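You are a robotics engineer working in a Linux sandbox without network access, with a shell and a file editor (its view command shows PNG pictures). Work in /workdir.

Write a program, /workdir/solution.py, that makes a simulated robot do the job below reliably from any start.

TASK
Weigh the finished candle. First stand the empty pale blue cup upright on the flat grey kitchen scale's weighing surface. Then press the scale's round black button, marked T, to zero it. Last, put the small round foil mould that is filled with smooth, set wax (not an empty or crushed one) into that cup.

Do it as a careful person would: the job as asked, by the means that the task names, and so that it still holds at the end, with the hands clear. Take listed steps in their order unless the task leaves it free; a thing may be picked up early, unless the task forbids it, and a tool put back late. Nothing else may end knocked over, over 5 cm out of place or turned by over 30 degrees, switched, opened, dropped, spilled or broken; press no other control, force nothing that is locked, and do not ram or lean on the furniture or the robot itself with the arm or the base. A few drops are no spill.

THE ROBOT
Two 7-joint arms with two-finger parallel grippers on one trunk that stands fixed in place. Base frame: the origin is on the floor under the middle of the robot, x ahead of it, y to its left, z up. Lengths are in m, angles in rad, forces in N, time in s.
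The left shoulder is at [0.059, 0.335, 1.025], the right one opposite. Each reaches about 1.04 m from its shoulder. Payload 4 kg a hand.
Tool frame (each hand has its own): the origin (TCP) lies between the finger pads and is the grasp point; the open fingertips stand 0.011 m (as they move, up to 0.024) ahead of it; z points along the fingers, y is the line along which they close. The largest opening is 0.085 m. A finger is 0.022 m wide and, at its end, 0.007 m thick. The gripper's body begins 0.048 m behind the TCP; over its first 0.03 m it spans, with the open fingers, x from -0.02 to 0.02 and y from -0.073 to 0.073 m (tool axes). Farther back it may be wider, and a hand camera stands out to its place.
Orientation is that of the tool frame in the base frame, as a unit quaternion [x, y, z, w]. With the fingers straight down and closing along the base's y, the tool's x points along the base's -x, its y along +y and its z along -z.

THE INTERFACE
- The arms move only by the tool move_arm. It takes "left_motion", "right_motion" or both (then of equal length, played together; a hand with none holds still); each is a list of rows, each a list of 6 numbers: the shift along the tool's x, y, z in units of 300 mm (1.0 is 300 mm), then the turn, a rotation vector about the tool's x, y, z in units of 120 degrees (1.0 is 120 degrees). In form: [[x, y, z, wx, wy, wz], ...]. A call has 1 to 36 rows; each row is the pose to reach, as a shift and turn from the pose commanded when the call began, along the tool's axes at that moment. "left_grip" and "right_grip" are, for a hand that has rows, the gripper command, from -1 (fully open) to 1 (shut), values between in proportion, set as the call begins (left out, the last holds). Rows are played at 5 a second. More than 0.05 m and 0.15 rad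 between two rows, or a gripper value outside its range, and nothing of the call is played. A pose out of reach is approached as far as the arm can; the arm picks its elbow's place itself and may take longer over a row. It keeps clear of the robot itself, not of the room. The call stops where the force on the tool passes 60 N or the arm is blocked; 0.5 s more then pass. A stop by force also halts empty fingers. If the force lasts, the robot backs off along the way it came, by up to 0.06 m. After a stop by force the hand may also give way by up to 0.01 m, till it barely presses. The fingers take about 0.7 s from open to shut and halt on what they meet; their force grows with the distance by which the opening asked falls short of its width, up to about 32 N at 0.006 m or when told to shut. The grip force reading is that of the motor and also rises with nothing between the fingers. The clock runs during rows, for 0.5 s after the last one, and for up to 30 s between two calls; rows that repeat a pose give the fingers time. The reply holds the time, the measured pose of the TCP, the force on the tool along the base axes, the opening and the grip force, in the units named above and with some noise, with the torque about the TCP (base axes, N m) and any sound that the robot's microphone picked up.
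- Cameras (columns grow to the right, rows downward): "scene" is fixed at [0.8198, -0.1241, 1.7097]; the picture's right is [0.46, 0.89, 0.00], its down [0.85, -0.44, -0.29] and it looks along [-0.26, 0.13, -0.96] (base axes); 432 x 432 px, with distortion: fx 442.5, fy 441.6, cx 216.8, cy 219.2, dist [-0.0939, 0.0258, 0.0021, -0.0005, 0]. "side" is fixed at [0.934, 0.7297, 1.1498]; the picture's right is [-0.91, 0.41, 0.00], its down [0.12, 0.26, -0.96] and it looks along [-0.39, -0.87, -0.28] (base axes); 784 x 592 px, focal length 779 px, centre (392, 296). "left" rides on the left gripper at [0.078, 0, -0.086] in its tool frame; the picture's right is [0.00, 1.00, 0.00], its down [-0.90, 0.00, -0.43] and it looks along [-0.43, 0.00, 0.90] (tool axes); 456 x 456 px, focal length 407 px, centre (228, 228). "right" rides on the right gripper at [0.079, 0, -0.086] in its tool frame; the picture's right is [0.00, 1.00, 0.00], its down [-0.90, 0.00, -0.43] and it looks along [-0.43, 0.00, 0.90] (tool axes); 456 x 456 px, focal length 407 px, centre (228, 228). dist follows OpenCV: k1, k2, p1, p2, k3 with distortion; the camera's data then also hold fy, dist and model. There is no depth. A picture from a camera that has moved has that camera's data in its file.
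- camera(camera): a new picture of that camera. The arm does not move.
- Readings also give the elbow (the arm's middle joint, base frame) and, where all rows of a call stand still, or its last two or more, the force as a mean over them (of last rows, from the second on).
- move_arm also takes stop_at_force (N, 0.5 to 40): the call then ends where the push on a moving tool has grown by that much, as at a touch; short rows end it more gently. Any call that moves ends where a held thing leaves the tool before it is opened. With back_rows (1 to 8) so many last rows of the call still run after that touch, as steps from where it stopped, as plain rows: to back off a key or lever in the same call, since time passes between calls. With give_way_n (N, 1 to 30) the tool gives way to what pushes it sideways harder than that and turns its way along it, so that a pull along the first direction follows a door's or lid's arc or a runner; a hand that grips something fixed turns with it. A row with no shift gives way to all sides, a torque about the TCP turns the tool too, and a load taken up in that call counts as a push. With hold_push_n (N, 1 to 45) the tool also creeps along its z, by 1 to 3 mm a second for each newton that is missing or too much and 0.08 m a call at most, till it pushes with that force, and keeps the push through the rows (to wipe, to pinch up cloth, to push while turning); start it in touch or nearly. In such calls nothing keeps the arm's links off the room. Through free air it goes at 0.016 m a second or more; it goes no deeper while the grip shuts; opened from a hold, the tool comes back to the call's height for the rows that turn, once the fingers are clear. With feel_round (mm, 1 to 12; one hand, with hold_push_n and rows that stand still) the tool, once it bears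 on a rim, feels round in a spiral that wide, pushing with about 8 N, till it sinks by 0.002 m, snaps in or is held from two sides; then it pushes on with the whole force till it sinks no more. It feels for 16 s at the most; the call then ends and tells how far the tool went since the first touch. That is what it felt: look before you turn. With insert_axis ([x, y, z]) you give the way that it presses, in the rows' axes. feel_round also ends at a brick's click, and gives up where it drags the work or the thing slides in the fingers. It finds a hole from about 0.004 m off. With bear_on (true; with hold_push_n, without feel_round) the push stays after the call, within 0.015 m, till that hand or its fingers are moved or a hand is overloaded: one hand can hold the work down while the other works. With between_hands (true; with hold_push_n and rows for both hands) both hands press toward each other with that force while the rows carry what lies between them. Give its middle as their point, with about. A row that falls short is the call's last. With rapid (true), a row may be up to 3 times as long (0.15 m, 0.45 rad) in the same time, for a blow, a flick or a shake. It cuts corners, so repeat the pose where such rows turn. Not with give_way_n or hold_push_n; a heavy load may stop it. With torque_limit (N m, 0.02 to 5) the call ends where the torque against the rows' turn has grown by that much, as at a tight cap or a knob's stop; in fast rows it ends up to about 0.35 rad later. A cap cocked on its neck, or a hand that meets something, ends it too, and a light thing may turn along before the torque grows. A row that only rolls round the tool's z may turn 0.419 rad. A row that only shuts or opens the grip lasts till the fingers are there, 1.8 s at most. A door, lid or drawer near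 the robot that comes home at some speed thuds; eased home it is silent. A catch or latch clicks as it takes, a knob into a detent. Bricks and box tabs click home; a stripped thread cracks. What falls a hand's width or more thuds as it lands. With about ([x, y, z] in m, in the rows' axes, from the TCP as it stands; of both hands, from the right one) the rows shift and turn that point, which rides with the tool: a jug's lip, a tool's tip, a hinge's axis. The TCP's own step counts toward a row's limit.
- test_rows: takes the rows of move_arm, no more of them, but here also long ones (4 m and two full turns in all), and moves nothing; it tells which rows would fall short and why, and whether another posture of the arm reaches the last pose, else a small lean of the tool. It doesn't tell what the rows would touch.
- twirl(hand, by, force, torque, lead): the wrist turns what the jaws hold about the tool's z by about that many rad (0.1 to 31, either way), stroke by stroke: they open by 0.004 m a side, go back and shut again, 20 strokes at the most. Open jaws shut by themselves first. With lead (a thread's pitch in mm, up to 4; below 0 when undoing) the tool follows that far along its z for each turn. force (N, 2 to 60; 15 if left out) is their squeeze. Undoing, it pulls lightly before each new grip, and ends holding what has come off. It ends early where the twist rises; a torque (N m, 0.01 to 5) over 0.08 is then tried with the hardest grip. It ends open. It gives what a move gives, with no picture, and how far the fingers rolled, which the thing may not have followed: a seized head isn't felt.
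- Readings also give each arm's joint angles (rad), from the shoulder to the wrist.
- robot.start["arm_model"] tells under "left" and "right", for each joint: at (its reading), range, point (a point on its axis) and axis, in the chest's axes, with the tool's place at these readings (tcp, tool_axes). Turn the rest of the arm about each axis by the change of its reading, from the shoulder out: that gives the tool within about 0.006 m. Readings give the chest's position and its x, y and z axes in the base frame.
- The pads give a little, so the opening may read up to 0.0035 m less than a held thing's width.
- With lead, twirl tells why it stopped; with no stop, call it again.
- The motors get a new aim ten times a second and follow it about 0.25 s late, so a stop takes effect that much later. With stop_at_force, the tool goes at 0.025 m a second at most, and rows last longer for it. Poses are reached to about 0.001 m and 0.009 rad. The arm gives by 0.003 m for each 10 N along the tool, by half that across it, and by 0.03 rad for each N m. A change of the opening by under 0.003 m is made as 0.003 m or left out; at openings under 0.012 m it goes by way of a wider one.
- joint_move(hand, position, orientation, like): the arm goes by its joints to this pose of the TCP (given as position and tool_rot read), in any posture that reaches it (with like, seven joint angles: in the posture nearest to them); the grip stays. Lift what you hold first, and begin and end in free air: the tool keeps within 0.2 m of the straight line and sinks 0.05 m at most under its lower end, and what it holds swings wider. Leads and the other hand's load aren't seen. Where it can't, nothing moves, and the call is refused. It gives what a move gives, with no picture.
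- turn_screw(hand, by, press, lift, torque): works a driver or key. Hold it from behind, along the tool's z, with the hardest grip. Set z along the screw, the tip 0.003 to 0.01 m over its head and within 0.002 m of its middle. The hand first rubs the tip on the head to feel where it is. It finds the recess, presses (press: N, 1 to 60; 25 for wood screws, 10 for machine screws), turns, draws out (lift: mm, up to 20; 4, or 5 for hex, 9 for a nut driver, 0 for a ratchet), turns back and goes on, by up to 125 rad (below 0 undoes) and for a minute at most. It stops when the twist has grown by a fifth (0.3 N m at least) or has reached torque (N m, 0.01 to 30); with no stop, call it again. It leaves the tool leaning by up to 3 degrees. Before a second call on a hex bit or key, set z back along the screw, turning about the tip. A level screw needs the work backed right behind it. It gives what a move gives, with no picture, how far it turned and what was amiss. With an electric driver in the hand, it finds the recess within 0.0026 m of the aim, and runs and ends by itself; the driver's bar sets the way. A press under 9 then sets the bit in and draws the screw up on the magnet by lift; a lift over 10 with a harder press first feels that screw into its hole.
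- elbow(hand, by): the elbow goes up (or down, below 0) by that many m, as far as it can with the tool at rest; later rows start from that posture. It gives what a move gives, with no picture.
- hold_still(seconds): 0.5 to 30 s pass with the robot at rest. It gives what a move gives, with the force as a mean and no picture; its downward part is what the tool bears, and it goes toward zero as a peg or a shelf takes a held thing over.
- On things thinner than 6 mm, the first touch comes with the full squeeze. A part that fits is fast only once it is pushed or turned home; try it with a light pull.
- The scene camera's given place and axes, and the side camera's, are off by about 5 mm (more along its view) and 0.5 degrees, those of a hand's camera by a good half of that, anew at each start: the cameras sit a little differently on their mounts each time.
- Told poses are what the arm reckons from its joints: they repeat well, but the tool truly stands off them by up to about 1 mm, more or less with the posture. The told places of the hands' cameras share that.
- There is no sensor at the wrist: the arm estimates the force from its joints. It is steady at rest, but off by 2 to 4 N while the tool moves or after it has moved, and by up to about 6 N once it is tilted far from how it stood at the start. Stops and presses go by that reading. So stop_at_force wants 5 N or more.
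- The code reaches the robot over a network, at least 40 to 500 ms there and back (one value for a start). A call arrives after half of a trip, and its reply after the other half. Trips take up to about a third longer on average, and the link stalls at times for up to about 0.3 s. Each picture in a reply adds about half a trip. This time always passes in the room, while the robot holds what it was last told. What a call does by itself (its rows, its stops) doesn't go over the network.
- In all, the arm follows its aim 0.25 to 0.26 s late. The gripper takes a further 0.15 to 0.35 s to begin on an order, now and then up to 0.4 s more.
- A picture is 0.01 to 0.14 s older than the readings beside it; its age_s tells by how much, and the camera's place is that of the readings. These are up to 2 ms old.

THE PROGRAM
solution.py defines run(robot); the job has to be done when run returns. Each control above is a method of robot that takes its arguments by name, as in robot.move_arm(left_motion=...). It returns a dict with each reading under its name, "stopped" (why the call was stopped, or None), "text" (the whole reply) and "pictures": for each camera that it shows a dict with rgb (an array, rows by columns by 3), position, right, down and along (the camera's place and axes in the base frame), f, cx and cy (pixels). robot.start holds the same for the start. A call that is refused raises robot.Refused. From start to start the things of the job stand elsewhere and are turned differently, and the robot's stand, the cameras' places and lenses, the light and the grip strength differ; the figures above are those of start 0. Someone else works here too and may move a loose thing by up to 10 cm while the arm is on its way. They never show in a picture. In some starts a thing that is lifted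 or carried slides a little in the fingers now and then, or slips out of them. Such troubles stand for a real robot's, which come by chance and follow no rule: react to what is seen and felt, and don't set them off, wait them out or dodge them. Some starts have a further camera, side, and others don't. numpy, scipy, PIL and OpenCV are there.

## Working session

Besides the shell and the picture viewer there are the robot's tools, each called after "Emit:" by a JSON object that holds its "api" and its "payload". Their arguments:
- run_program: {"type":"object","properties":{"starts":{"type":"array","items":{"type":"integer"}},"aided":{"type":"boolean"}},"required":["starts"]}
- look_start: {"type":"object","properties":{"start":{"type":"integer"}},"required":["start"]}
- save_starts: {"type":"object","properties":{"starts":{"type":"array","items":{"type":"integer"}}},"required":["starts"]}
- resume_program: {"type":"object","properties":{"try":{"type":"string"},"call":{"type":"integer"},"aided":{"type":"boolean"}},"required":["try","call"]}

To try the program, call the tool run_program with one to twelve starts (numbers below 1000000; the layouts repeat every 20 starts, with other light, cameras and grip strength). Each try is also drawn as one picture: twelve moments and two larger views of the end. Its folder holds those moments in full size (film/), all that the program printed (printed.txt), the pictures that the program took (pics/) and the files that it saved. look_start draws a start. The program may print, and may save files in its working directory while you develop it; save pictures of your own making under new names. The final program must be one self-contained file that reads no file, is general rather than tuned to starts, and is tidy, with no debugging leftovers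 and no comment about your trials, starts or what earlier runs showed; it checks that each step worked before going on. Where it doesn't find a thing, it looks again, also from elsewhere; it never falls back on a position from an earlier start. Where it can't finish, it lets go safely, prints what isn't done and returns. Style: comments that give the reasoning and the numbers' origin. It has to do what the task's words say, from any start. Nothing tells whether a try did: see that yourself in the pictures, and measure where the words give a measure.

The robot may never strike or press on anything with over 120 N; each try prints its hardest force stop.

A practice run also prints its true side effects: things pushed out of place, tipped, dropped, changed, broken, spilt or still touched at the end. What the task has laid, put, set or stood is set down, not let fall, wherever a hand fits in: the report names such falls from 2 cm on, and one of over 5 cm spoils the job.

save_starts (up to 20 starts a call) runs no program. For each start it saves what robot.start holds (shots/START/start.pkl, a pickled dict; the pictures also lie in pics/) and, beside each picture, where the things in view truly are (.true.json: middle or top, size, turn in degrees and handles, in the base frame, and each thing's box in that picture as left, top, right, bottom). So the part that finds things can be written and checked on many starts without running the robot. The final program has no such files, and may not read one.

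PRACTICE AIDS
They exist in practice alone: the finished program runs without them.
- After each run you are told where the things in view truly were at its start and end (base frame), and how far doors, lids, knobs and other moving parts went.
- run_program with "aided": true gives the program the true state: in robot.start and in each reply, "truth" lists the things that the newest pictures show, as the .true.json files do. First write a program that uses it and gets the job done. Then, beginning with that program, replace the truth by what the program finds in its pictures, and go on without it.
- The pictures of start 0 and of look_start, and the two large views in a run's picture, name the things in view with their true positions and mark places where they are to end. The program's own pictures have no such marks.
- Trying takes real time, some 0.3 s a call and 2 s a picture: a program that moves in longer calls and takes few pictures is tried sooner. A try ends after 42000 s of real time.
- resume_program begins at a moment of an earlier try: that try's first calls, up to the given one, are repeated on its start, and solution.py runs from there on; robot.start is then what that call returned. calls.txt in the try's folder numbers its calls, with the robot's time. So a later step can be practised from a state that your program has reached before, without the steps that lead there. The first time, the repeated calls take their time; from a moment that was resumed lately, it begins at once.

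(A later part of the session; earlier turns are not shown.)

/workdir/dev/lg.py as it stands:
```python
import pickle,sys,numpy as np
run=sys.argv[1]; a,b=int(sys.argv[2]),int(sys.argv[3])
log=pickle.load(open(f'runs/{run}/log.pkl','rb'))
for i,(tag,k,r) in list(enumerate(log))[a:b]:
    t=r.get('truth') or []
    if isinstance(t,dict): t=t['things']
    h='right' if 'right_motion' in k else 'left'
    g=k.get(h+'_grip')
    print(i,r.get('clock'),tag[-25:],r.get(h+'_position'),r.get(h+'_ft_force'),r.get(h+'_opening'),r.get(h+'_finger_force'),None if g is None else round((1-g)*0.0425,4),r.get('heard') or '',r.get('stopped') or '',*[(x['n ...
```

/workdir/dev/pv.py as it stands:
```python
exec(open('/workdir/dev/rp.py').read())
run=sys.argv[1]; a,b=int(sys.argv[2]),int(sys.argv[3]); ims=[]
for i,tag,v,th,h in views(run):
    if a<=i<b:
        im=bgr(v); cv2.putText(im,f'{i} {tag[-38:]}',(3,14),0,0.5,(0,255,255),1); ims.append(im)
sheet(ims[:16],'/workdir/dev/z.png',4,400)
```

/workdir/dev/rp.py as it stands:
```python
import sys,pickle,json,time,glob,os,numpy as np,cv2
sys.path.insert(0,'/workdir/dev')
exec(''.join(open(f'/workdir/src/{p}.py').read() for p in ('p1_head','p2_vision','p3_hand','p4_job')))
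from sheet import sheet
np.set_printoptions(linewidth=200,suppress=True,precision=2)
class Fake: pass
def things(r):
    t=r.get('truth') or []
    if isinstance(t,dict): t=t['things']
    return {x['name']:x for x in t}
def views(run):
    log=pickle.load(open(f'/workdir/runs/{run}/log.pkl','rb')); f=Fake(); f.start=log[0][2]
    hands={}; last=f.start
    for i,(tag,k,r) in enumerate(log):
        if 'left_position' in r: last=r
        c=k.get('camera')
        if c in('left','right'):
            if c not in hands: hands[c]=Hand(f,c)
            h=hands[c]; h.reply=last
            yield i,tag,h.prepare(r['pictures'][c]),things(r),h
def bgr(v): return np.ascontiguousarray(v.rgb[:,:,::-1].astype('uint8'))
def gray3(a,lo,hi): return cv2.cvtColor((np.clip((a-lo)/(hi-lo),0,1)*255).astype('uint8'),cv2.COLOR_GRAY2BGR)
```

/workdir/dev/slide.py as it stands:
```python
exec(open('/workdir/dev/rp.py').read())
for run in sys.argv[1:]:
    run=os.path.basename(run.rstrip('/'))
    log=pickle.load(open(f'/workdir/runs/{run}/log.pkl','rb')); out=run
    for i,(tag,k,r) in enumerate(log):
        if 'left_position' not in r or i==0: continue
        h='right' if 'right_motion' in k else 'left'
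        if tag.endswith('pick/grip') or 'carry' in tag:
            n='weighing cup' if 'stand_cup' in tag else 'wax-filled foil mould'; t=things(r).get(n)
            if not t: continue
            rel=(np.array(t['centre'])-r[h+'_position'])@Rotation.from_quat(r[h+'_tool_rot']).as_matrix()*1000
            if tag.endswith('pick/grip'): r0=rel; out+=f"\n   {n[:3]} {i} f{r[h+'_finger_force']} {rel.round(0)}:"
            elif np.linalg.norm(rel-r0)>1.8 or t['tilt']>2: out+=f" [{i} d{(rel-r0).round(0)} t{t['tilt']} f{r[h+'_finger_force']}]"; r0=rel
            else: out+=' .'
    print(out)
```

Emit:
{"api": "run_program", "payload": {"starts": [11,12,13,14,15,16,17,18,19,20,21,22], "aided": true}}

```text
start 11: the program ran to its end; ended at 145 s after 75 calls; force stops 0; side effects: none; picture: runs/012_start11/film.png
truly, at the start (base frame, m): weighing cup middle [0.711, 0.262, 0.794], turned -92.0 degrees; kitchen scale pan top [0.718, -0.05, 0.782], turned -90.0 degrees; kitchen scale tare button middle [0.614, -0.105, 0.783], slid to -0.0 (shut 0.0, open 0.002); wax-filled foil mould middle [0.712, 0.114, 0.771], turned 130.0 degrees; foil mould middle [0.614, 0.395, 0.767], turned 58.0 degrees; sponge middle [0.6, -0.28, 0.78]; foil mould middle [0.691, 0.405, 0.767], turned -81.0 degrees; kitchen scale middle [0.7, -0.05, 0.773], turned -90.0 degrees; foil mould middle [0.689, 0.447, 0.767], turned -119.0 degrees
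truly, at the end (base frame, m): weighing cup middle [0.718, -0.052, 0.812], turned -120.0 degrees; kitchen scale pan top [0.718, -0.05, 0.782], turned -90.0 degrees; kitchen scale tare button middle [0.614, -0.105, 0.783], slid to -0.0 (shut 0.0, open 0.002); wax-filled foil mould middle [0.719, -0.052, 0.793], turned 125.0 degrees; steel spoon middle [0.529, 0.627, 0.769], turned -89.0 degrees; cooling tray middle [0.62, -0.52, 0.772], turned -94.0 degrees; foil mould middle [0.614, 0.395, 0.767], turned 58.0 degrees; sponge middle [0.6, -0.28, 0.78]
truly, parts that move: kitchen scale tare button slides from 0 (shut) to 2 (open) mm: -0 at the start, -0 to 2 on the way, -0 at the end; upper organiser drawer slides from 0 (shut) to 85 (open) mm: 0 at the start, 0 to 0 on the way, 0 at the end; lower organiser drawer slides from 0 (shut) to 85 (open) mm: 0 at the start, 0 to 0 on the way, 0 at the end
Looking again, as the cup has been moved.
Done.

start 12: the program ran to its end; ended at 559 s after 321 calls; force stops 0; side effects: none; picture: runs/012_start12/film.png
truly, at the start (base frame, m): weighing cup middle [0.595, 0.244, 0.794], turned 63.0 degrees; kitchen scale pan top [0.768, -0.05, 0.782], turned -90.0 degrees; kitchen scale tare button middle [0.664, -0.105, 0.783], slid to -0.0 (shut 0.0, open 0.002); wax-filled foil mould middle [0.573, 0.006, 0.771], turned 174.0 degrees; sponge middle [0.65, -0.28, 0.78]; kitchen scale middle [0.75, -0.05, 0.773], turned -90.0 degrees
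truly, at the end (base frame, m): weighing cup middle [0.768, -0.048, 0.812], turned 46.0 degrees; kitchen scale pan top [0.768, -0.05, 0.782], turned -90.0 degrees; kitchen scale tare button middle [0.664, -0.105, 0.783], slid to -0.0 (shut 0.0, open 0.002); wax-filled foil mould middle [0.594, 0.054, 0.783], turned 151.0 degrees
truly, parts that move: kitchen scale tare button slides from 0 (shut) to 2 (open) mm: -0 at the start, -0 to 2 on the way, -0 at the end; upper organiser drawer slides from 0 (shut) to 85 (open) mm: 0 at the start, 0 to 0 on the way, 0 at the end; lower organiser drawer slides from 0 (shut) to 85 (open) mm: 0 at the start, 0 to 0 on the way, 0 at the end
Looking again, as the wax-filled mould isn't between the fingers.
Looking again, as the wax-filled mould isn't to be seen.
Looking again, as the wax-filled mould isn't to be seen.
Looking again, as the wax-filled mould isn't to be seen.
Looking again, as the wax-filled mould isn't to be seen.
Looking again, as the wax-filled mould isn't to be seen.
Looking again, as the wax-filled mould isn't to be seen.
Looking again, as the wax-filled mould isn't to be seen.
Looking again, as the wax-filled mould isn't to be seen.
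Looking again, as the wax-filled mould isn't to be seen.
Looking again, as the wax-filled mould isn't to be seen.
Looking again, as the wax-filled mould isn't to be seen.
Not done: putting the mould into the cup.

start 13: the program ran to its end; ended at 121 s after 66 calls; force stops 0; side effects: none; picture: runs/012_start13/film.png
truly, at the start (base frame, m): weighing cup middle [0.691, 0.214, 0.794], turned -126.0 degrees; kitchen scale pan top [0.718, -0.05, 0.782], turned -90.0 degrees; kitchen scale tare button middle [0.614, -0.105, 0.783], slid to -0.0 (shut 0.0, open 0.002); wax-filled foil mould middle [0.542, 0.196, 0.771], turned 74.0 degrees; foil mould middle [0.614, 0.395, 0.767], turned 58.0 degrees; foil mould middle [0.691, 0.405, 0.767], turned -81.0 degrees; foil mould middle [0.689, 0.447, 0.767], turned -119.0 degrees; sponge middle [0.6, -0.28, 0.78]; foil mould middle [0.727, 0.464, 0.767], turned 138.0 degrees; foil mould middle [0.672, 0.555, 0.767], turned -69.0 degrees; foil mould middle [0.716, 0.541, 0.767], turned 56.0 degrees; foil mould middle [0.649, 0.601, 0.767], turned 129.0 degrees; foil mould middle [0.748, 0.501, 0.767], turned 19.0 degrees; steel spoon middle [0.528, 0.628, 0.769], turned -89.0 degrees; foil mould middle [0.704, 0.581, 0.767], turned -87.0 degrees; tabbed wick middle [0.8, 0.43, 0.765], turned 155.0 degrees
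truly, at the end (base frame, m): weighing cup middle [0.719, -0.05, 0.812], turned -146.0 degrees; kitchen scale pan top [0.718, -0.05, 0.782], turned -90.0 degrees; kitchen scale tare button middle [0.614, -0.105, 0.783], slid to -0.0 (shut 0.0, open 0.002); wax-filled foil mould middle [0.719, -0.051, 0.793], turned 61.0 degrees; steel spoon middle [0.528, 0.628, 0.769], turned -89.0 degrees; foil mould middle [0.614, 0.395, 0.767], turned 58.0 degrees; cooling tray middle [0.62, -0.52, 0.772], turned -94.0 degrees; sponge middle [0.6, -0.28, 0.78]
truly, parts that move: kitchen scale tare button slides from 0 (shut) to 2 (open) mm: -0 at the start, -0 to 2 on the way, -0 at the end; upper organiser drawer slides from 0 (shut) to 85 (open) mm: 0 at the start, 0 to 0 on the way, 0 at the end; lower organiser drawer slides from 0 (shut) to 85 (open) mm: 0 at the start, 0 to 0 on the way, 0 at the end
Done.

start 14: the program ran to its end; ended at 138 s after 76 calls; force stops 0; side effects: none; picture: runs/012_start14/film.png
truly, at the start (base frame, m): weighing cup middle [0.82, 0.239, 0.794], turned 176.0 degrees; kitchen scale pan top [0.768, -0.05, 0.782], turned -90.0 degrees; kitchen scale tare button middle [0.664, -0.105, 0.783], slid to -0.0 (shut 0.0, open 0.002); wax-filled foil mould middle [0.601, 0.101, 0.771], turned -50.0 degrees; sponge middle [0.65, -0.28, 0.78]; kitchen scale middle [0.75, -0.05, 0.773], turned -90.0 degrees; plastic wax scraper middle [0.735, -0.361, 0.771], turned 80.0 degrees
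truly, at the end (base frame, m): weighing cup middle [0.768, -0.052, 0.812], turned 156.0 degrees; kitchen scale pan top [0.768, -0.05, 0.782], turned -90.0 degrees; kitchen scale tare button middle [0.664, -0.105, 0.783], slid to -0.0 (shut 0.0, open 0.002); wax-filled foil mould middle [0.769, -0.052, 0.793], turned -56.0 degrees; steel spoon middle [0.579, 0.627, 0.769], turned -89.0 degrees
truly, parts that move: kitchen scale tare button slides from 0 (shut) to 2 (open) mm: -0 at the start, -0 to 2 on the way, -0 at the end; upper organiser drawer slides from 0 (shut) to 85 (open) mm: 0 at the start, 0 to 0 on the way, 0 at the end; lower organiser drawer slides from 0 (shut) to 85 (open) mm: 0 at the start, 0 to 0 on the way, 0 at the end
Looking again, as the cup has been moved.
Done.

start 15: the program ran to its end; ended at 109 s after 67 calls; force stops 0; side effects: none; picture: runs/012_start15/film.png
truly, at the start (base frame, m): weighing cup middle [0.746, 0.211, 0.794], turned -119.0 degrees; kitchen scale pan top [0.718, -0.1, 0.782], turned -90.0 degrees; kitchen scale tare button middle [0.614, -0.155, 0.783], slid to -0.0 (shut 0.0, open 0.002); wax-filled foil mould middle [0.804, 0.09, 0.771], turned -39.0 degrees; sponge middle [0.6, -0.33, 0.78]; kitchen scale middle [0.7, -0.1, 0.773], turned -90.0 degrees; hot plate knob middle [0.511, 0.705, 0.792], turned to 0.0 degrees (shut 0.0, open 240.0); steel spoon middle [0.529, 0.577, 0.769], turned -89.0 degrees; wax pan middle [0.581, 0.792, 0.858], turned 104.0 degrees
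truly, at the end (base frame, m): weighing cup middle [0.719, -0.102, 0.812], turned -142.0 degrees; kitchen scale pan top [0.718, -0.1, 0.782], turned -90.0 degrees; kitchen scale tare button middle [0.614, -0.155, 0.783], slid to -0.0 (shut 0.0, open 0.002); wax-filled foil mould middle [0.72, -0.102, 0.793], turned -59.0 degrees; steel spoon middle [0.529, 0.577, 0.769], turned -89.0 degrees; sponge middle [0.6, -0.33, 0.78]; hot plate knob middle [0.511, 0.705, 0.792], turned to 0.0 degrees (shut 0.0, open 240.0); cooling tray middle [0.62, -0.57, 0.772], turned -94.0 degrees; foil mould middle [0.614, 0.345, 0.767], turned 58.0 degrees
truly, parts that move: kitchen scale tare button slides from 0 (shut) to 2 (open) mm: -0 at the start, -0 to 2 on the way, -0 at the end; hot plate knob turns from 0 (shut) to 240 (open) degrees: 0 at the start, 0 to 0 on the way, 0 at the end; upper organiser drawer slides from 0 (shut) to 85 (open) mm: 0 at the start, 0 to 0 on the way, 0 at the end; lower organiser drawer slides from 0 (shut) to 85 (open) mm: 0 at the start, 0 to 0 on the way, 0 at the end
Done.

start 16: the program ran to its end; ended at 132 s after 72 calls; force stops 0; side effects: none; picture: runs/012_start16/film.png
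truly, at the start (base frame, m): weighing cup middle [0.598, 0.232, 0.794], turned -51.0 degrees; kitchen scale pan top [0.768, -0.05, 0.782], turned -90.0 degrees; kitchen scale tare button middle [0.664, -0.105, 0.783], slid to -0.0 (shut 0.0, open 0.002); wax-filled foil mould middle [0.761, 0.286, 0.771], turned -129.0 degrees; foil mould middle [0.664, 0.395, 0.767], turned 58.0 degrees; sponge middle [0.65, -0.28, 0.78]; kitchen scale middle [0.75, -0.05, 0.773], turned -90.0 degrees; foil mould middle [0.741, 0.405, 0.767], turned -81.0 degrees; foil mould middle [0.739, 0.447, 0.767], turned -119.0 degrees
truly, at the end (base frame, m): weighing cup middle [0.767, -0.051, 0.812], turned -69.0 degrees; kitchen scale pan top [0.768, -0.05, 0.782], turned -90.0 degrees; kitchen scale tare button middle [0.664, -0.105, 0.783], slid to -0.0 (shut 0.0, open 0.002); wax-filled foil mould middle [0.77, -0.053, 0.793], turned -151.0 degrees
truly, parts that move: kitchen scale tare button slides from 0 (shut) to 2 (open) mm: -0 at the start, -0 to 1.9 on the way, -0 at the end; upper organiser drawer slides from 0 (shut) to 85 (open) mm: 0 at the start, 0 to 0 on the way, 0 at the end; lower organiser drawer slides from 0 (shut) to 85 (open) mm: 0 at the start, 0 to 0 on the way, 0 at the end
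Looking again, as the cup has been moved.
Done.

start 17: the program ran to its end; ended at 153 s after 81 calls; force stops 0; side effects: none; picture: runs/012_start17/film.png
truly, at the start (base frame, m): weighing cup middle [0.557, 0.33, 0.794], turned -148.0 degrees; kitchen scale pan top [0.718, 0.0, 0.782], turned -90.0 degrees; kitchen scale tare button middle [0.614, -0.055, 0.783], slid to -0.0 (shut 0.0, open 0.002); wax-filled foil mould middle [0.652, 0.281, 0.771], turned 146.0 degrees; foil mould middle [0.614, 0.445, 0.767], turned 58.0 degrees; foil mould middle [0.691, 0.455, 0.767], turned -81.0 degrees; sponge middle [0.6, -0.23, 0.78]; foil mould middle [0.689, 0.497, 0.767], turned -119.0 degrees; steel spoon middle [0.529, 0.677, 0.769], turned -89.0 degrees; foil mould middle [0.672, 0.605, 0.767], turned -69.0 degrees; kitchen scale middle [0.7, 0.0, 0.773], turned -90.0 degrees; foil mould middle [0.727, 0.514, 0.767], turned 138.0 degrees; foil mould middle [0.649, 0.651, 0.767], turned 129.0 degrees; foil mould middle [0.716, 0.591, 0.767], turned 56.0 degrees
truly, at the end (base frame, m): weighing cup middle [0.719, -0.001, 0.812], turned -175.0 degrees; kitchen scale pan top [0.718, 0.0, 0.782], turned -90.0 degrees; kitchen scale tare button middle [0.614, -0.055, 0.783], slid to -0.0 (shut 0.0, open 0.002); wax-filled foil mould middle [0.72, -0.002, 0.793], turned 127.0 degrees; foil mould middle [0.614, 0.445, 0.767], turned 58.0 degrees; cooling tray middle [0.62, -0.47, 0.772], turned -94.0 degrees
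truly, parts that move: kitchen scale tare button slides from 0 (shut) to 2 (open) mm: -0 at the start, -0 to 2 on the way, -0 at the end; upper organiser drawer slides from 0 (shut) to 85 (open) mm: 0 at the start, 0 to 0 on the way, 0 at the end; lower organiser drawer slides from 0 (shut) to 85 (open) mm: 0 at the start, 0 to 0 on the way, 0 at the end
 49 t95.6 put_mould/carry/go l n12 p[0.6787, 0.1337, 0.8256] F[-0.1, 1.7, 0.2] w0.0356 0.0  stopped in row 10 (left hand): the held thing left the tool; the commanded pos
Looking again, as the move was stopped: stopped in row 10 (left hand): the held thing left the tool; the commanded pose is now the measured one.
Done.

start 18: the program ran to its end; ended at 136 s after 69 calls; force stops 0; side effects: none; picture: runs/012_start18/film.png
truly, at the start (base frame, m): weighing cup middle [0.798, 0.06, 0.794], turned -106.0 degrees; kitchen scale pan top [0.718, -0.1, 0.782], turned -90.0 degrees; kitchen scale tare button middle [0.614, -0.155, 0.783], slid to -0.0 (shut 0.0, open 0.002); wax-filled foil mould middle [0.656, 0.195, 0.771], turned -109.0 degrees; sponge middle [0.6, -0.33, 0.78]; foil mould middle [0.614, 0.345, 0.767], turned 58.0 degrees; kitchen scale middle [0.7, -0.1, 0.773], turned -90.0 degrees
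truly, at the end (base frame, m): weighing cup middle [0.719, -0.101, 0.812], turned -118.0 degrees; kitchen scale pan top [0.718, -0.1, 0.782], turned -90.0 degrees; kitchen scale tare button middle [0.614, -0.155, 0.783], slid to -0.0 (shut 0.0, open 0.002); wax-filled foil mould middle [0.721, -0.102, 0.793], turned -135.0 degrees; sponge middle [0.6, -0.33, 0.78]; foil mould middle [0.614, 0.345, 0.767], turned 58.0 degrees; cooling tray middle [0.62, -0.57, 0.772], turned -94.0 degrees
truly, parts that move: kitchen scale tare button slides from 0 (shut) to 2 (open) mm: -0 at the start, -0 to 2 on the way, -0 at the end; upper organiser drawer slides from 0 (shut) to 85 (open) mm: 0 at the start, 0 to 0 on the way, 0 at the end; lower organiser drawer slides from 0 (shut) to 85 (open) mm: 0 at the start, 0 to 0 on the way, 0 at the end
Done.

start 19: the program ran to its end; ended at 137 s after 65 calls; force stops 0; side effects: none; picture: runs/012_start19/film.png
truly, at the start (base frame, m): weighing cup middle [0.703, 0.215, 0.794], turned 124.0 degrees; kitchen scale pan top [0.768, -0.05, 0.782], turned -90.0 degrees; kitchen scale tare button middle [0.664, -0.105, 0.783], slid to -0.0 (shut 0.0, open 0.002); wax-filled foil mould middle [0.658, 0.307, 0.771], turned -172.0 degrees; sponge middle [0.65, -0.28, 0.78]; kitchen scale middle [0.75, -0.05, 0.773], turned -90.0 degrees
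truly, at the end (base frame, m): weighing cup middle [0.768, -0.049, 0.812], turned 106.0 degrees; kitchen scale pan top [0.768, -0.05, 0.782], turned -90.0 degrees; kitchen scale tare button middle [0.664, -0.105, 0.783], slid to -0.0 (shut 0.0, open 0.002); wax-filled foil mould middle [0.771, -0.051, 0.793], turned 161.0 degrees
truly, parts that move: kitchen scale tare button slides from 0 (shut) to 2 (open) mm: -0 at the start, -0 to 2 on the way, -0 at the end; upper organiser drawer slides from 0 (shut) to 85 (open) mm: 0 at the start, 0 to 0 on the way, 0 at the end; lower organiser drawer slides from 0 (shut) to 85 (open) mm: 0 at the start, 0 to 0 on the way, 0 at the end
Done.

start 20: the program ran to its end; ended at 126 s after 68 calls; force stops 0; side effects: none; picture: runs/012_start20/film.png
truly, at the start (base frame, m): weighing cup middle [0.806, 0.054, 0.794], turned -39.0 degrees; kitchen scale pan top [0.768, -0.1, 0.782], turned -90.0 degrees; kitchen scale tare button middle [0.664, -0.155, 0.783], slid to -0.0 (shut 0.0, open 0.002); wax-filled foil mould middle [0.728, 0.193, 0.771], turned -158.0 degrees; sponge middle [0.65, -0.33, 0.78]; kitchen scale middle [0.75, -0.1, 0.773], turned -90.0 degrees; foil mould middle [0.664, 0.345, 0.767], turned 58.0 degrees; plastic wax scraper middle [0.735, -0.411, 0.771], turned 80.0 degrees
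truly, at the end (base frame, m): weighing cup middle [0.769, -0.1, 0.812], turned -48.0 degrees; kitchen scale pan top [0.768, -0.1, 0.782], turned -90.0 degrees; kitchen scale tare button middle [0.664, -0.155, 0.783], slid to -0.0 (shut 0.0, open 0.002); wax-filled foil mould middle [0.771, -0.101, 0.793], turned 179.0 degrees; steel spoon middle [0.579, 0.577, 0.769], turned -89.0 degrees
truly, parts that move: kitchen scale tare button slides from 0 (shut) to 2 (open) mm: -0 at the start, -0 to 2 on the way, -0 at the end; upper organiser drawer slides from 0 (shut) to 85 (open) mm: 0 at the start, 0 to 0 on the way, 0 at the end; lower organiser drawer slides from 0 (shut) to 85 (open) mm: 0 at the start, 0 to 0 on the way, 0 at the end
Done.

start 21: the program ran to its end; ended at 140 s after 76 calls; force stops 0; side effects: none; picture: runs/012_start21/film.png
truly, at the start (base frame, m): weighing cup middle [0.681, 0.292, 0.794], turned 6.0 degrees; kitchen scale pan top [0.718, -0.05, 0.782], turned -90.0 degrees; kitchen scale tare button middle [0.614, -0.105, 0.783], slid to -0.0 (shut 0.0, open 0.002); wax-filled foil mould middle [0.568, 0.192, 0.771], turned 153.0 degrees; foil mould middle [0.614, 0.395, 0.767], turned 58.0 degrees; foil mould middle [0.691, 0.405, 0.767], turned -81.0 degrees; foil mould middle [0.689, 0.447, 0.767], turned -119.0 degrees; foil mould middle [0.672, 0.555, 0.767], turned -69.0 degrees; foil mould middle [0.727, 0.464, 0.767], turned 138.0 degrees; steel spoon middle [0.529, 0.627, 0.769], turned -89.0 degrees; foil mould middle [0.649, 0.601, 0.767], turned 129.0 degrees; foil mould middle [0.716, 0.541, 0.767], turned 56.0 degrees; foil mould middle [0.748, 0.5, 0.767], turned 19.0 degrees; foil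 mould middle [0.704, 0.581, 0.767], turned -87.0 degrees; tabbed wick middle [0.8, 0.43, 0.765], turned 155.0 degrees; sponge middle [0.6, -0.28, 0.78]
truly, at the end (base frame, m): weighing cup middle [0.719, -0.052, 0.812], turned -25.0 degrees; kitchen scale pan top [0.718, -0.05, 0.782], turned -90.0 degrees; kitchen scale tare button middle [0.614, -0.105, 0.783], slid to -0.0 (shut 0.0, open 0.002); wax-filled foil mould middle [0.721, -0.055, 0.793], turned 145.0 degrees; foil mould middle [0.614, 0.395, 0.767], turned 58.0 degrees; cooling tray middle [0.62, -0.52, 0.772], turned -94.0 degrees; sponge middle [0.6, -0.28, 0.78]
truly, parts that move: kitchen scale tare button slides from 0 (shut) to 2 (open) mm: -0 at the start, -0 to 2 on the way, -0 at the end; upper organiser drawer slides from 0 (shut) to 85 (open) mm: 0 at the start, 0 to 0 on the way, 0 at the end
Looking again, as the cup has been moved.
Done.

start 22: the program ran to its end; ended at 122 s after 69 calls; force stops 0; side effects: none; picture: runs/012_start22/film.png
truly, at the start (base frame, m): weighing cup middle [0.783, 0.236, 0.794], turned 92.0 degrees; kitchen scale pan top [0.718, -0.05, 0.782], turned -90.0 degrees; kitchen scale tare button middle [0.614, -0.105, 0.783], slid to -0.0 (shut 0.0, open 0.002); wax-filled foil mould middle [0.543, 0.053, 0.771], turned 123.0 degrees; sponge middle [0.6, -0.28, 0.78]; kitchen scale middle [0.7, -0.05, 0.773], turned -90.0 degrees; plastic wax scraper middle [0.685, -0.361, 0.771], turned 80.0 degrees; wax pellet tub middle [0.81, -0.34, 0.802], turned -90.0 degrees; foil mould middle [0.614, 0.395, 0.767], turned 58.0 degrees; crushed foil mould middle [0.723, -0.465, 0.77], turned -65.0 degrees
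truly, at the end (base frame, m): weighing cup middle [0.721, -0.048, 0.812], turned 71.0 degrees; kitchen scale pan top [0.718, -0.05, 0.782], turned -90.0 degrees; kitchen scale tare button middle [0.614, -0.105, 0.783], slid to -0.0 (shut 0.0, open 0.002); wax-filled foil mould middle [0.723, -0.049, 0.793], turned 124.0 degrees; foil mould middle [0.614, 0.395, 0.767], turned 58.0 degrees; steel spoon middle [0.529, 0.627, 0.769], turned -89.0 degrees; cooling tray middle [0.62, -0.52, 0.772], turned -94.0 degrees; sponge middle [0.6, -0.28, 0.78]
truly, parts that move: kitchen scale tare button slides from 0 (shut) to 2 (open) mm: -0 at the start, -0 to 2 on the way, -0 at the end; upper organiser drawer slides from 0 (shut) to 85 (open) mm: 0 at the start, 0 to 0 on the way, 0 at the end; lower organiser drawer slides from 0 (shut) to 85 (open) mm: 0 at the start, 0 to 0 on the way, 0 at the end
Done.
```

```bash
cd /workdir; python dev/slide.py runs/012_start*; python dev/lg.py 012_start12 34 56 | cut -c1-290; python dev/pv.py 012_start12 30 80
```

```text
012_start11
   wei 24 f15.3 [-12.   0.  18.]: . .
   wax 55 f17.9 [-4.  0. 19.]: . . . . . . .
012_start12
   wei 17 f6.0 [-15.  -0.  17.]: . .
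012_start13
   wei 16 f8.1 [-14.   0.  17.]: . .
   wax 47 f3.2 [-6.  1. 19.]: . . . . . .
012_start14
   wei 24 f8.6 [-14.  -0.  19.]: . .
   wax 57 f17.4 [-6. -1. 19.]: . . . . . .
012_start15
   wei 15 f6.4 [-15.  -0.  18.]: . .
   wax 47 f17.4 [-6.  0. 20.]: . . . . . . .
012_start16
   wei 23 f8.0 [-13.  -0.  18.]: . .
   wax 53 f3.4 [-4. -1. 19.]: . . . . . .
012_start17
   wei 15 f11.9 [-13.  -0.  18.]: . .
   wax 47 f18.0 [-6.  0. 19.]: . [49 d[-26. -18.  26.] t0 f0.0]
   wax 62 f18.0 [-5. -0. 19.]: . . . . . .
012_start18
   wei 17 f8.9 [-13.   0.  18.]: . .
   wax 50 f3.1 [-3.  0. 20.]: . . . . . .
012_start19
   wei 15 f6.2 [-13.   0.  17.]: . .
   wax 46 f17.0 [-4. -0. 19.]: [47 d[ 2.  0. -3.] t1 f21.6] . . . . [54 d[ 2. -0. -4.] t1 f18.6]
012_start20
   wei 17 f6.3 [-13.  -2.  18.]: . .
   wax 49 f16.9 [-5. -1. 20.]: . . . . . .
012_start21
   wei 24 f12.9 [-13.  -1.  18.]: . .
   wax 57 f17.6 [-5. -1. 19.]: . . . . . .
012_start22
   wei 15 f8.6 [-13.   0.  19.]: . .
   wax 49 f20.0 [-5.  0. 19.]: . . . . . . .
34 65.4 press_tare/nudge [0.6625, -0.1048, 0.8097] [-0.5, -0.1, 0.9] 0.0 17.1 None click  ('wei', [0.768, -0.048, 0.812], 0) 0.0011 ('wax', [0.573, 0.006, 0.771], 0)
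35 66.4 press_tare/nudge [0.6626, -0.1048, 0.8087] [-0.9, 0.5, 4.3] 0.0 15.9 None   ('wei', [0.768, -0.048, 0.812], 0) 0.002 ('wax', [0.573, 0.006, 0.771], 0)
36 68.3 press_tare/go [0.6627, -0.105, 0.8265] [0.2, 0.4, -1.9] 0.0 21.5 None   ('wei', [0.768, -0.048, 0.812], 0) -0.0 ('wax', [0.573, 0.006, 0.771], 0)
37 70.6 press_tare/back_off/go [0.6386, -0.0875, 0.8893] [0.0, 0.0, -0.8] 0.0 21.3 None   ('wei', [0.768, -0.048, 0.812], 0) -0.0 ('wax', [0.573, 0.006, 0.771], 0)
38 73.1 _scale/look_from_above/go [0.7023, -0.0337, 1.0393] [-1.0, -0.6, -0.5] 0.0851 0.1 0.085   ('wei', [0.768, -0.048, 0.812], 0) -0.0 ('wax', [0.573, 0.006, 0.771], 0)
39 None cale/look_from_above/look None None None None None   ('wei', [0.768, -0.048, 0.812], 0) -0.0 ('wax', [0.573, 0.006, 0.771], 0)
40 76.1 k/find/look_from_above/go [0.5401, 0.0257, 0.9821] [-0.4, -0.5, 0.0] 0.0851 0.0 0.085   ('wei', [0.768, -0.048, 0.812], 0) -0.0 ('wax', [0.573, 0.006, 0.771], 0)
41 None find/look_from_above/look None None None None None   ('wei', [0.768, -0.048, 0.812], 0) -0.0 ('wax', [0.573, 0.006, 0.771], 0)
42 78.8 put_mould/pick/go [0.5478, 0.0209, 0.8445] [-0.2, 0.4, 0.5] 0.0851 0.2 None   ('wei', [0.768, -0.048, 0.812], 0) -0.0 ('wax', [0.573, 0.006, 0.771], 0)
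43 None put_mould/pick/look None None None None None   ('wei', [0.768, -0.048, 0.812], 0) -0.0 ('wax', [0.573, 0.006, 0.771], 0)
44 80.5 put_mould/pick/go [0.5483, 0.0222, 0.8448] [-0.5, 0.4, 0.3] 0.0851 0.0 None   ('wei', [0.768, -0.048, 0.812], 0) -0.0 ('wax', [0.573, 0.006, 0.771], 0)
45 None put_mould/pick/look None None None None None   ('wei', [0.768, -0.048, 0.812], 0) -0.0 ('wax', [0.573, 0.006, 0.771], 0)
46 84.7 put_mould/pick/go [0.5696, 0.0061, 0.7923] [-1.5, -1.5, 4.6] 0.0529 0.1 0.052   ('wei', [0.768, -0.048, 0.812], 0) -0.0 ('wax', [0.592, 0.048, 0.783], 54)
47 86.0 put_mould/pick/go [0.5704, 0.0079, 0.7908] [-0.4, -1.5, 4.4] 0.0536 0.1 None   ('wei', [0.768, -0.048, 0.812], 0) -0.0 ('wax', [0.592, 0.049, 0.783], 52)
48 87.4 put_mould/pick/go [0.5693, 0.0076, 0.7901] [0.0, -1.0, 4.2] 0.0533 0.1 None   ('wei', [0.768, -0.048, 0.812], 0) -0.0 ('wax', [0.591, 0.049, 0.783], 55)
49 None put_mould/pick/look None None None None None   ('wei', [0.768, -0.048, 0.812], 0) -0.0 ('wax', [0.591, 0.049, 0.783], 56)
50 89.1 let_go/grip [0.569, 0.0108, 0.7876] [-1.8, -0.5, 2.1] 0.0525 0.0 0.0533   ('wei', [0.768, -0.048, 0.812], 0) -0.0 ('wax', [0.593, 0.052, 0.783], 83)
51 92.0 let_go [0.5281, 0.038, 0.8926] [-0.4, 1.1, -1.7] 0.0525 0.1 None   ('wei', [0.768, -0.048, 0.812], 0) -0.0 ('wax', [0.594, 0.054, 0.783], 86)
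52 94.9 _scale/look_from_above/go [0.7021, -0.0344, 1.0399] [-0.1, -0.1, -1.1] 0.0851 0.0 0.085   ('wei', [0.768, -0.048, 0.812], 0) -0.0 ('wax', [0.594, 0.054, 0.783], 86)
53 None cale/look_from_above/look None None None None None   ('wei', [0.768, -0.048, 0.812], 0) -0.0 ('wax', [0.594, 0.054, 0.783], 86)
54 97.9 k/find/look_from_above/go [0.5466, 0.0244, 0.985] [0.4, -0.5, -1.3] 0.0851 0.0 0.085   ('wei', [0.768, -0.048, 0.812], 0) -0.0 ('wax', [0.594, 0.054, 0.783], 86)
55 None find/look_from_above/look None None None None None   ('wei', [0.768, -0.048, 0.812], 0) -0.0 ('wax', [0.594, 0.054, 0.783], 86)
```

View /workdir/dev/z.png

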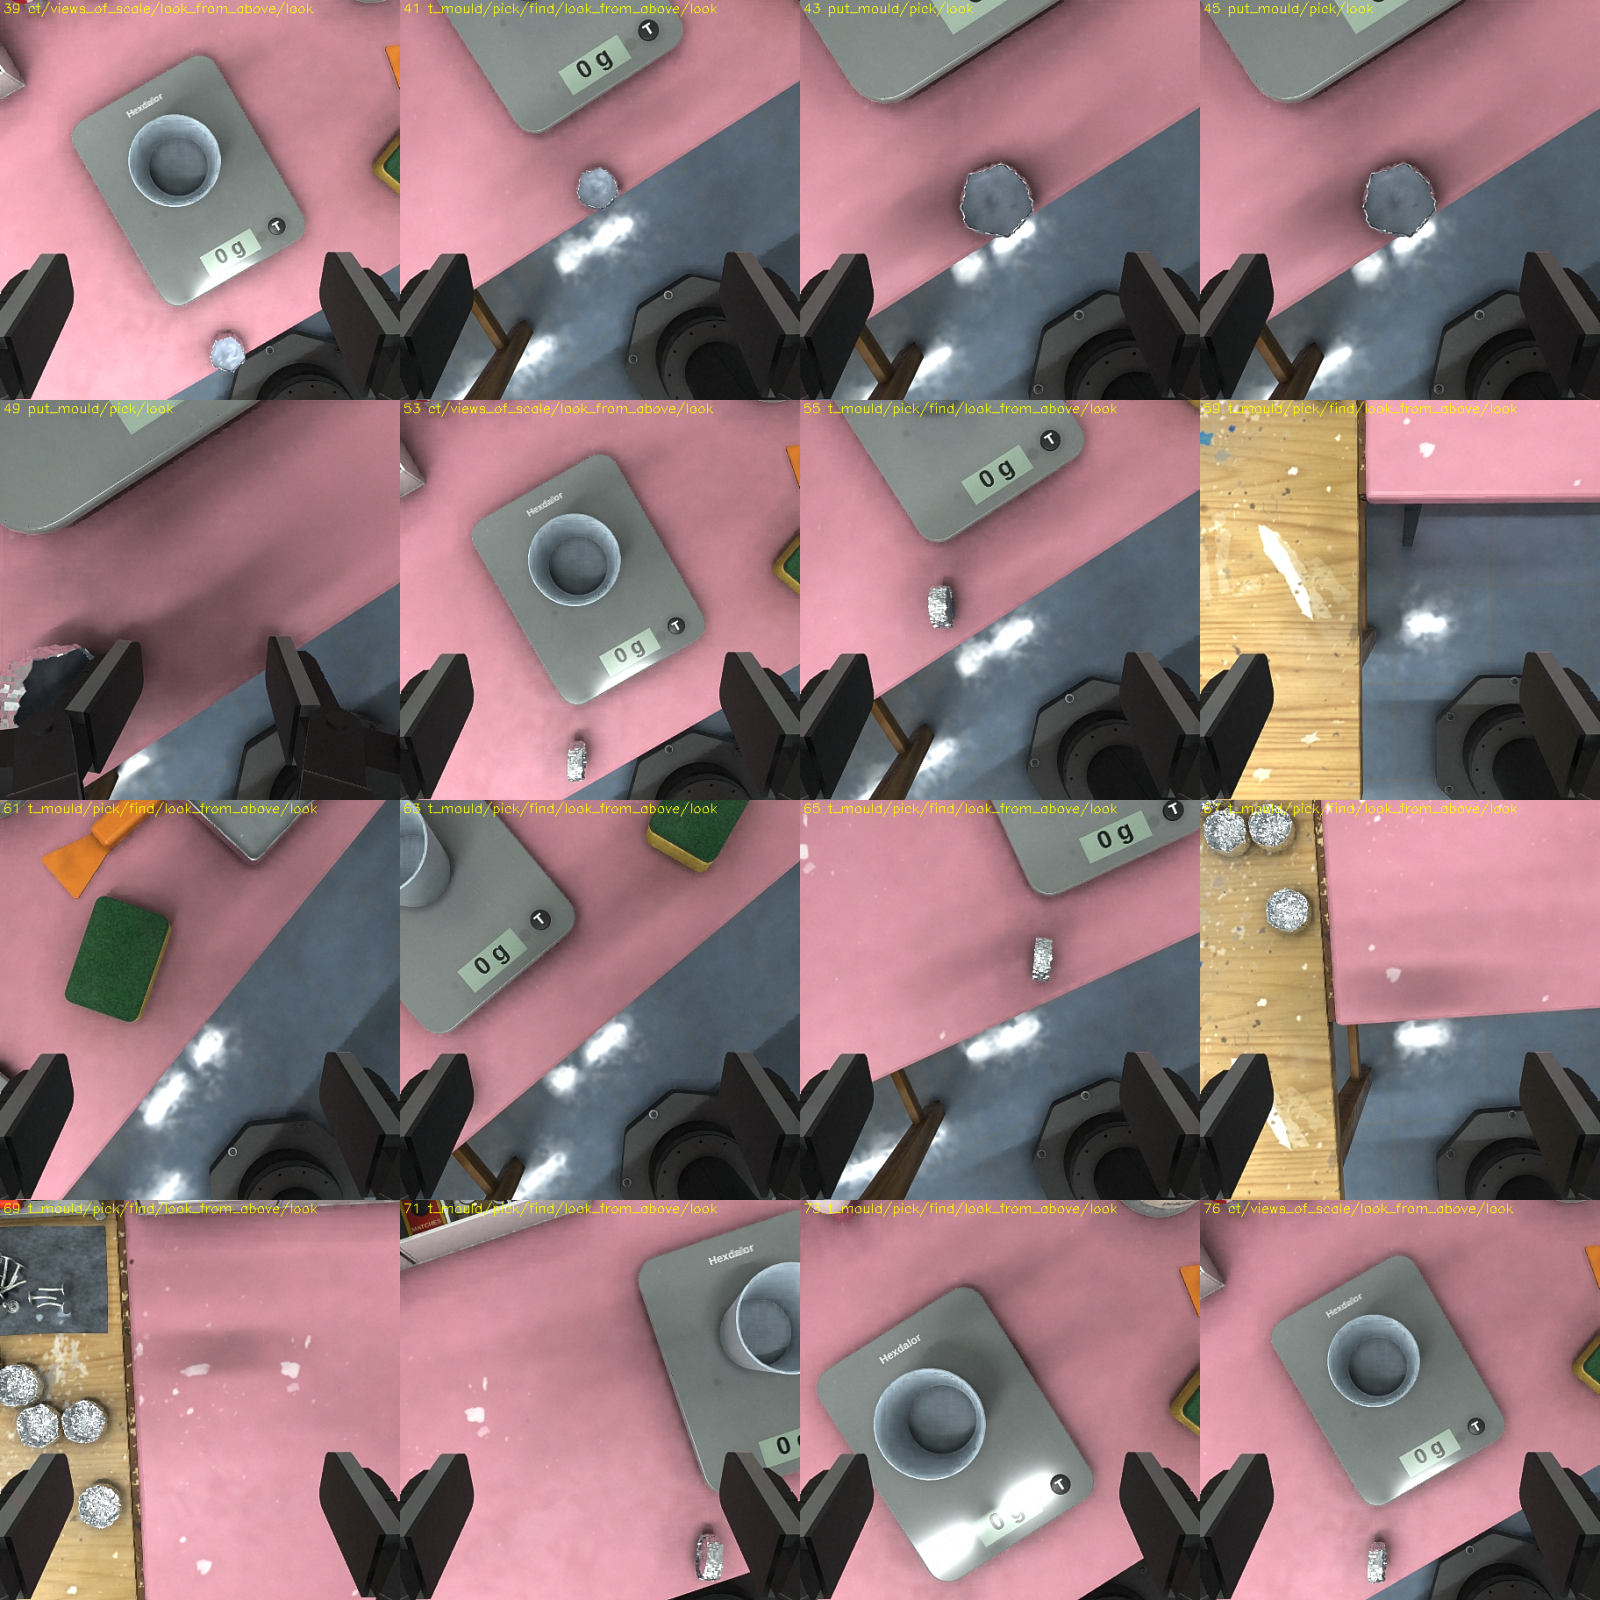

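```bash
cd /workdir && for r in 13 16 18 19; do echo == $r; grep -n "put_mould" runs/012_start$r/trace.txt | grep -v camera | sed -n '4,30p' | cut -c1-190; done
```

```text
== 13
72: 45 t79.4 put_mould/pick/go l n11 p[0.5399, 0.1964, 0.7904] F[-0.8, -0.9, 0.3] w0.0524 0.0 ask 0.0520  
76: 47 t81.2 put_mould/pick/grip l n3 p[0.5399, 0.1963, 0.7906] F[-0.9, -1.0, 0.6] w0.0389 3.2 ask 0.0360  
77: 48 t83.5 put_mould/carry/go l n8 p[0.5242, 0.2009, 0.8245] F[0.3, -0.4, -1.2] w0.0389 3.1   
78: 49 t86.7 put_mould/carry/go l n13 p[0.6337, 0.0612, 0.8244] F[-0.5, -0.6, -0.2] w0.0389 3.2   
79: 50 t88.7 put_mould/carry/go l n7 p[0.6324, 0.0606, 0.8867] F[0.1, -1.0, 0.0] w0.0389 3.4   
80: 51 t91.3 put_mould/carry/go l n10 p[0.6983, -0.0384, 0.886] F[-0.2, -0.7, -0.4] w0.0389 3.3   
83: 53 t92.8 put_mould/carry/go l n3 p[0.6968, -0.0376, 0.8865] F[-1.0, -1.5, 0.2] w0.0389 3.3   
86: 55 t95.6 put_mould/carry/go l n10 p[0.7143, -0.0477, 0.8427] F[-0.1, -2.0, 0.1] w0.0389 3.2   
87: 56 t97.4 put_mould l n6 p[0.7183, -0.0493, 0.8359] F[-0.1, -0.2, -0.1] w0.0389 3.2   
88: 57 t98.7 put_mould/grip l n3 p[0.7184, -0.0494, 0.8354] F[-0.2, -0.4, 0.7] w0.04 0.1 ask 0.0410  
89: 58 t104.7 put_mould/grip l n3 p[0.7184, -0.0493, 0.8354] F[0.0, -0.5, 0.4] w0.0389 4.6 ask 0.0360  
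90: 59 t105.5 put_mould/nudge l n1 p[0.7162, -0.0497, 0.8385] F[-0.2, -0.1, -0.4] w0.0389 4.4   
91: 60 t107.1 put_mould/grip l n3 p[0.7171, -0.0489, 0.8385] F[-0.4, -0.1, -0.4] w0.0409 0.1 ask 0.0420  
92: 61 t108.8 put_mould/grip l n3 p[0.7173, -0.0488, 0.8377] F[-0.2, -1.3, -0.4] w0.0347 0.1 ask 0.0360  
93: 62 t110.4 put_mould/grip l n3 p[0.7172, -0.0488, 0.8377] F[-0.2, -1.3, -0.4] w0.0275 0.0 ask 0.0280  
94: 63 t113.2 put_mould/back_off/go l n11 p[0.6915, -0.0336, 0.9016] F[0.0, -0.6, 0.4] w0.0275 0.1   
== 16
84: 51 t94.1 put_mould/pick/go l n11 p[0.7563, 0.2847, 0.7896] F[-2.4, 1.0, 0.6] w0.0524 0.0 ask 0.0520  
88: 53 t95.8 put_mould/pick/grip l n3 p[0.7564, 0.2847, 0.7899] F[-2.4, 1.0, 0.7] w0.0389 3.4 ask 0.0360  
89: 54 t98.1 put_mould/carry/go l n8 p[0.7408, 0.2858, 0.8245] F[-2.3, 1.7, -1.4] w0.0389 2.9   
90: 55 t101.5 put_mould/carry/go l n14 p[0.7566, 0.0875, 0.8229] F[-2.9, 0.3, 0.4] w0.0389 3.2   
91: 56 t103.5 put_mould/carry/go l n7 p[0.7572, 0.0872, 0.8855] F[-2.4, 0.2, -1.3] w0.0389 3.1   
92: 57 t106.2 put_mould/carry/go l n10 p[0.7472, -0.0403, 0.8854] F[-0.7, 1.4, -0.8] w0.0389 3.6   
95: 59 t107.7 put_mould/carry/go l n3 p[0.7462, -0.0397, 0.8853] F[-0.6, 0.9, -0.6] w0.0389 3.1   
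98: 61 t110.7 put_mould/carry/go l n10 p[0.7641, -0.0497, 0.8423] F[-2.9, 2.2, -1.4] w0.0389 3.9   
99: 62 t112.6 put_mould l n6 p[0.7676, -0.0514, 0.8348] F[-2.1, 0.7, -0.6] w0.0389 3.2   
100: 63 t113.8 put_mould/grip l n3 p[0.7677, -0.0514, 0.8349] F[-2.1, 0.7, -0.4] w0.04 0.1 ask 0.0410  
101: 64 t115.4 put_mould/grip l n3 p[0.7675, -0.0515, 0.835] F[-3.1, -0.5, -0.2] w0.0389 20.4 ask 0.0360  
102: 65 t116.3 put_mould/nudge l n1 p[0.7667, -0.051, 0.8375] F[-2.3, -1.0, -1.4] w0.0389 20.1   
103: 66 t117.9 put_mould/grip l n3 p[0.7668, -0.0509, 0.8374] F[-2.3, -1.0, -0.8] w0.0416 0.2 ask 0.0420  
104: 67 t119.5 put_mould/grip l n3 p[0.7665, -0.0508, 0.8372] F[-2.3, -1.1, -1.6] w0.0365 0.1 ask 0.0360  
105: 68 t121.0 put_mould/grip l n3 p[0.7665, -0.0509, 0.8372] F[-2.3, -1.1, -1.6] w0.0284 0.0 ask 0.0280  
106: 69 t123.8 put_mould/back_off/go l n11 p[0.7398, -0.0367, 0.9011] F[-2.0, -1.0, -1.4] w0.0284 0.0   
== 18
73: 46 t86.6 put_mould/pick/go l n12 p[0.6519, 0.1949, 0.7891] F[0.4, -0.6, 0.7] w0.0524 0.1 ask 0.0520  
74: 47 t88.0 put_mould/pick/go l n3 p[0.6515, 0.1965, 0.7907] F[-1.1, -1.8, -0.5] w0.0524 0.1   
75: 48 t89.4 put_mould/pick/go l n3 p[0.6509, 0.1956, 0.7905] F[-0.6, -1.3, -0.3] w0.0524 0.1   
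79: 50 t96.0 put_mould/pick/grip l n3 p[0.6509, 0.1955, 0.7907] F[-0.6, -1.4, 0.0] w0.0384 3.1 ask 0.0360  
80: 51 t98.4 put_mould/carry/go l n8 p[0.6355, 0.1992, 0.8244] F[1.0, -0.1, -2.4] w0.0384 2.8   
81: 52 t101.7 put_mould/carry/go l n13 p[0.6814, 0.0341, 0.8249] F[0.8, 0.7, -0.7] w0.0384 3.3   
82: 53 t104.0 put_mould/carry/go l n7 p[0.6814, 0.0352, 0.8851] F[-1.7, -1.7, -2.3] w0.0384 2.6   
83: 54 t106.8 put_mould/carry/go l n10 p[0.6982, -0.0865, 0.8856] F[0.8, 0.1, -0.5] w0.0384 3.4   
86: 56 t108.6 put_mould/carry/go l n3 p[0.6991, -0.087, 0.8852] F[-0.1, 0.2, -0.5] w0.0384 3.0   
89: 58 t111.7 put_mould/carry/go l n9 p[0.7153, -0.0977, 0.8435] F[-0.6, 0.0, 0.6] w0.0384 2.8   
90: 59 t114.2 put_mould l n6 p[0.7188, -0.1005, 0.8345] F[0.3, -2.4, -0.4] w0.0384 19.9   
91: 60 t115.6 put_mould/grip l n3 p[0.7189, -0.1006, 0.8347] F[0.3, -2.5, -0.3] w0.0399 0.1 ask 0.0410  
92: 61 t117.3 put_mould/grip l n3 p[0.7189, -0.1005, 0.8346] F[0.4, -2.5, -0.2] w0.0384 20.2 ask 0.0360  
93: 62 t118.5 put_mould/nudge l n1 p[0.7173, -0.0999, 0.8374] F[-1.0, -0.8, -1.1] w0.0384 20.6   
94: 63 t120.3 put_mould/grip l n3 p[0.7172, -0.1, 0.838] F[-0.1, -0.8, -0.8] w0.0408 0.1 ask 0.0420  
95: 64 t122.4 put_mould/grip l n3 p[0.7178, -0.1002, 0.8368] F[-0.5, -1.1, -0.9] w0.036 0.1 ask 0.0360  
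96: 65 t124.2 put_mould/grip l n3 p[0.7179, -0.1002, 0.8369] F[-0.5, -1.0, -1.1] w0.0281 0.1 ask 0.0280  
97: 66 t127.2 put_mould/back_off/go l n11 p[0.6926, -0.0836, 0.9005] F[1.1, -0.3, -0.2] w0.0281 0.1   
== 19
71: 44 t91.7 put_mould/pick/go l n11 p[0.6532, 0.3073, 0.7896] F[1.0, 0.9, -0.4] w0.0525 0.2 ask 0.0520  
75: 46 t94.4 put_mould/pick/grip l n3 p[0.6532, 0.3072, 0.7899] F[1.1, 1.0, -0.4] w0.0383 17.0 ask 0.0360  
76: 47 t96.9 put_mould/carry/go l n8 p[0.6372, 0.3086, 0.8243] F[0.1, 1.2, -1.5] w0.0383 21.6   
77: 48 t101.2 put_mould/carry/go l n17 p[0.7197, 0.0822, 0.8235] F[1.6, 0.4, 1.1] w0.0383 19.6   
78: 49 t103.5 put_mould/carry/go l n7 p[0.7205, 0.0826, 0.8848] F[0.6, 0.3, 0.2] w0.0383 19.2   
79: 50 t106.4 put_mould/carry/go l n10 p[0.7468, -0.0368, 0.8846] F[0.6, 2.4, 0.3] w0.0383 19.3   
82: 52 t108.4 put_mould/carry/go l n3 p[0.7465, -0.0376, 0.8854] F[0.8, 1.7, -0.2] w0.0383 19.0   
85: 54 t111.9 put_mould/carry/go l n10 p[0.7638, -0.0466, 0.8424] F[0.1, 0.2, 0.4] w0.038 18.6   
86: 55 t114.0 put_mould l n6 p[0.7675, -0.0485, 0.8342] F[0.0, -0.2, 0.0] w0.038 18.9   
87: 56 t115.7 put_mould/grip l n3 p[0.7675, -0.0485, 0.8343] F[0.1, -0.2, 0.3] w0.0403 0.0 ask 0.0410  
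88: 57 t117.8 put_mould/grip l n3 p[0.7675, -0.0485, 0.834] F[0.1, -0.2, 0.0] w0.0383 16.5 ask 0.0360  
89: 58 t118.9 put_mould/nudge l n1 p[0.7665, -0.0479, 0.8372] F[0.3, -0.9, -1.2] w0.0383 16.8   
90: 59 t120.7 put_mould/grip l n3 p[0.7664, -0.0482, 0.837] F[0.2, -1.1, -0.8] w0.0419 0.0 ask 0.0420  
91: 60 t122.4 put_mould/grip l n3 p[0.7664, -0.0482, 0.837] F[0.2, -0.9, -1.0] w0.0363 0.0 ask 0.0360  
92: 61 t124.3 put_mould/grip l n3 p[0.7664, -0.0482, 0.837] F[0.2, -1.0, -1.1] w0.0284 0.0 ask 0.0280  
93: 62 t127.4 put_mould/back_off/go l n11 p[0.7406, -0.0332, 0.9005] F[0.2, -0.5, -0.7] w0.0284 0.1   
```

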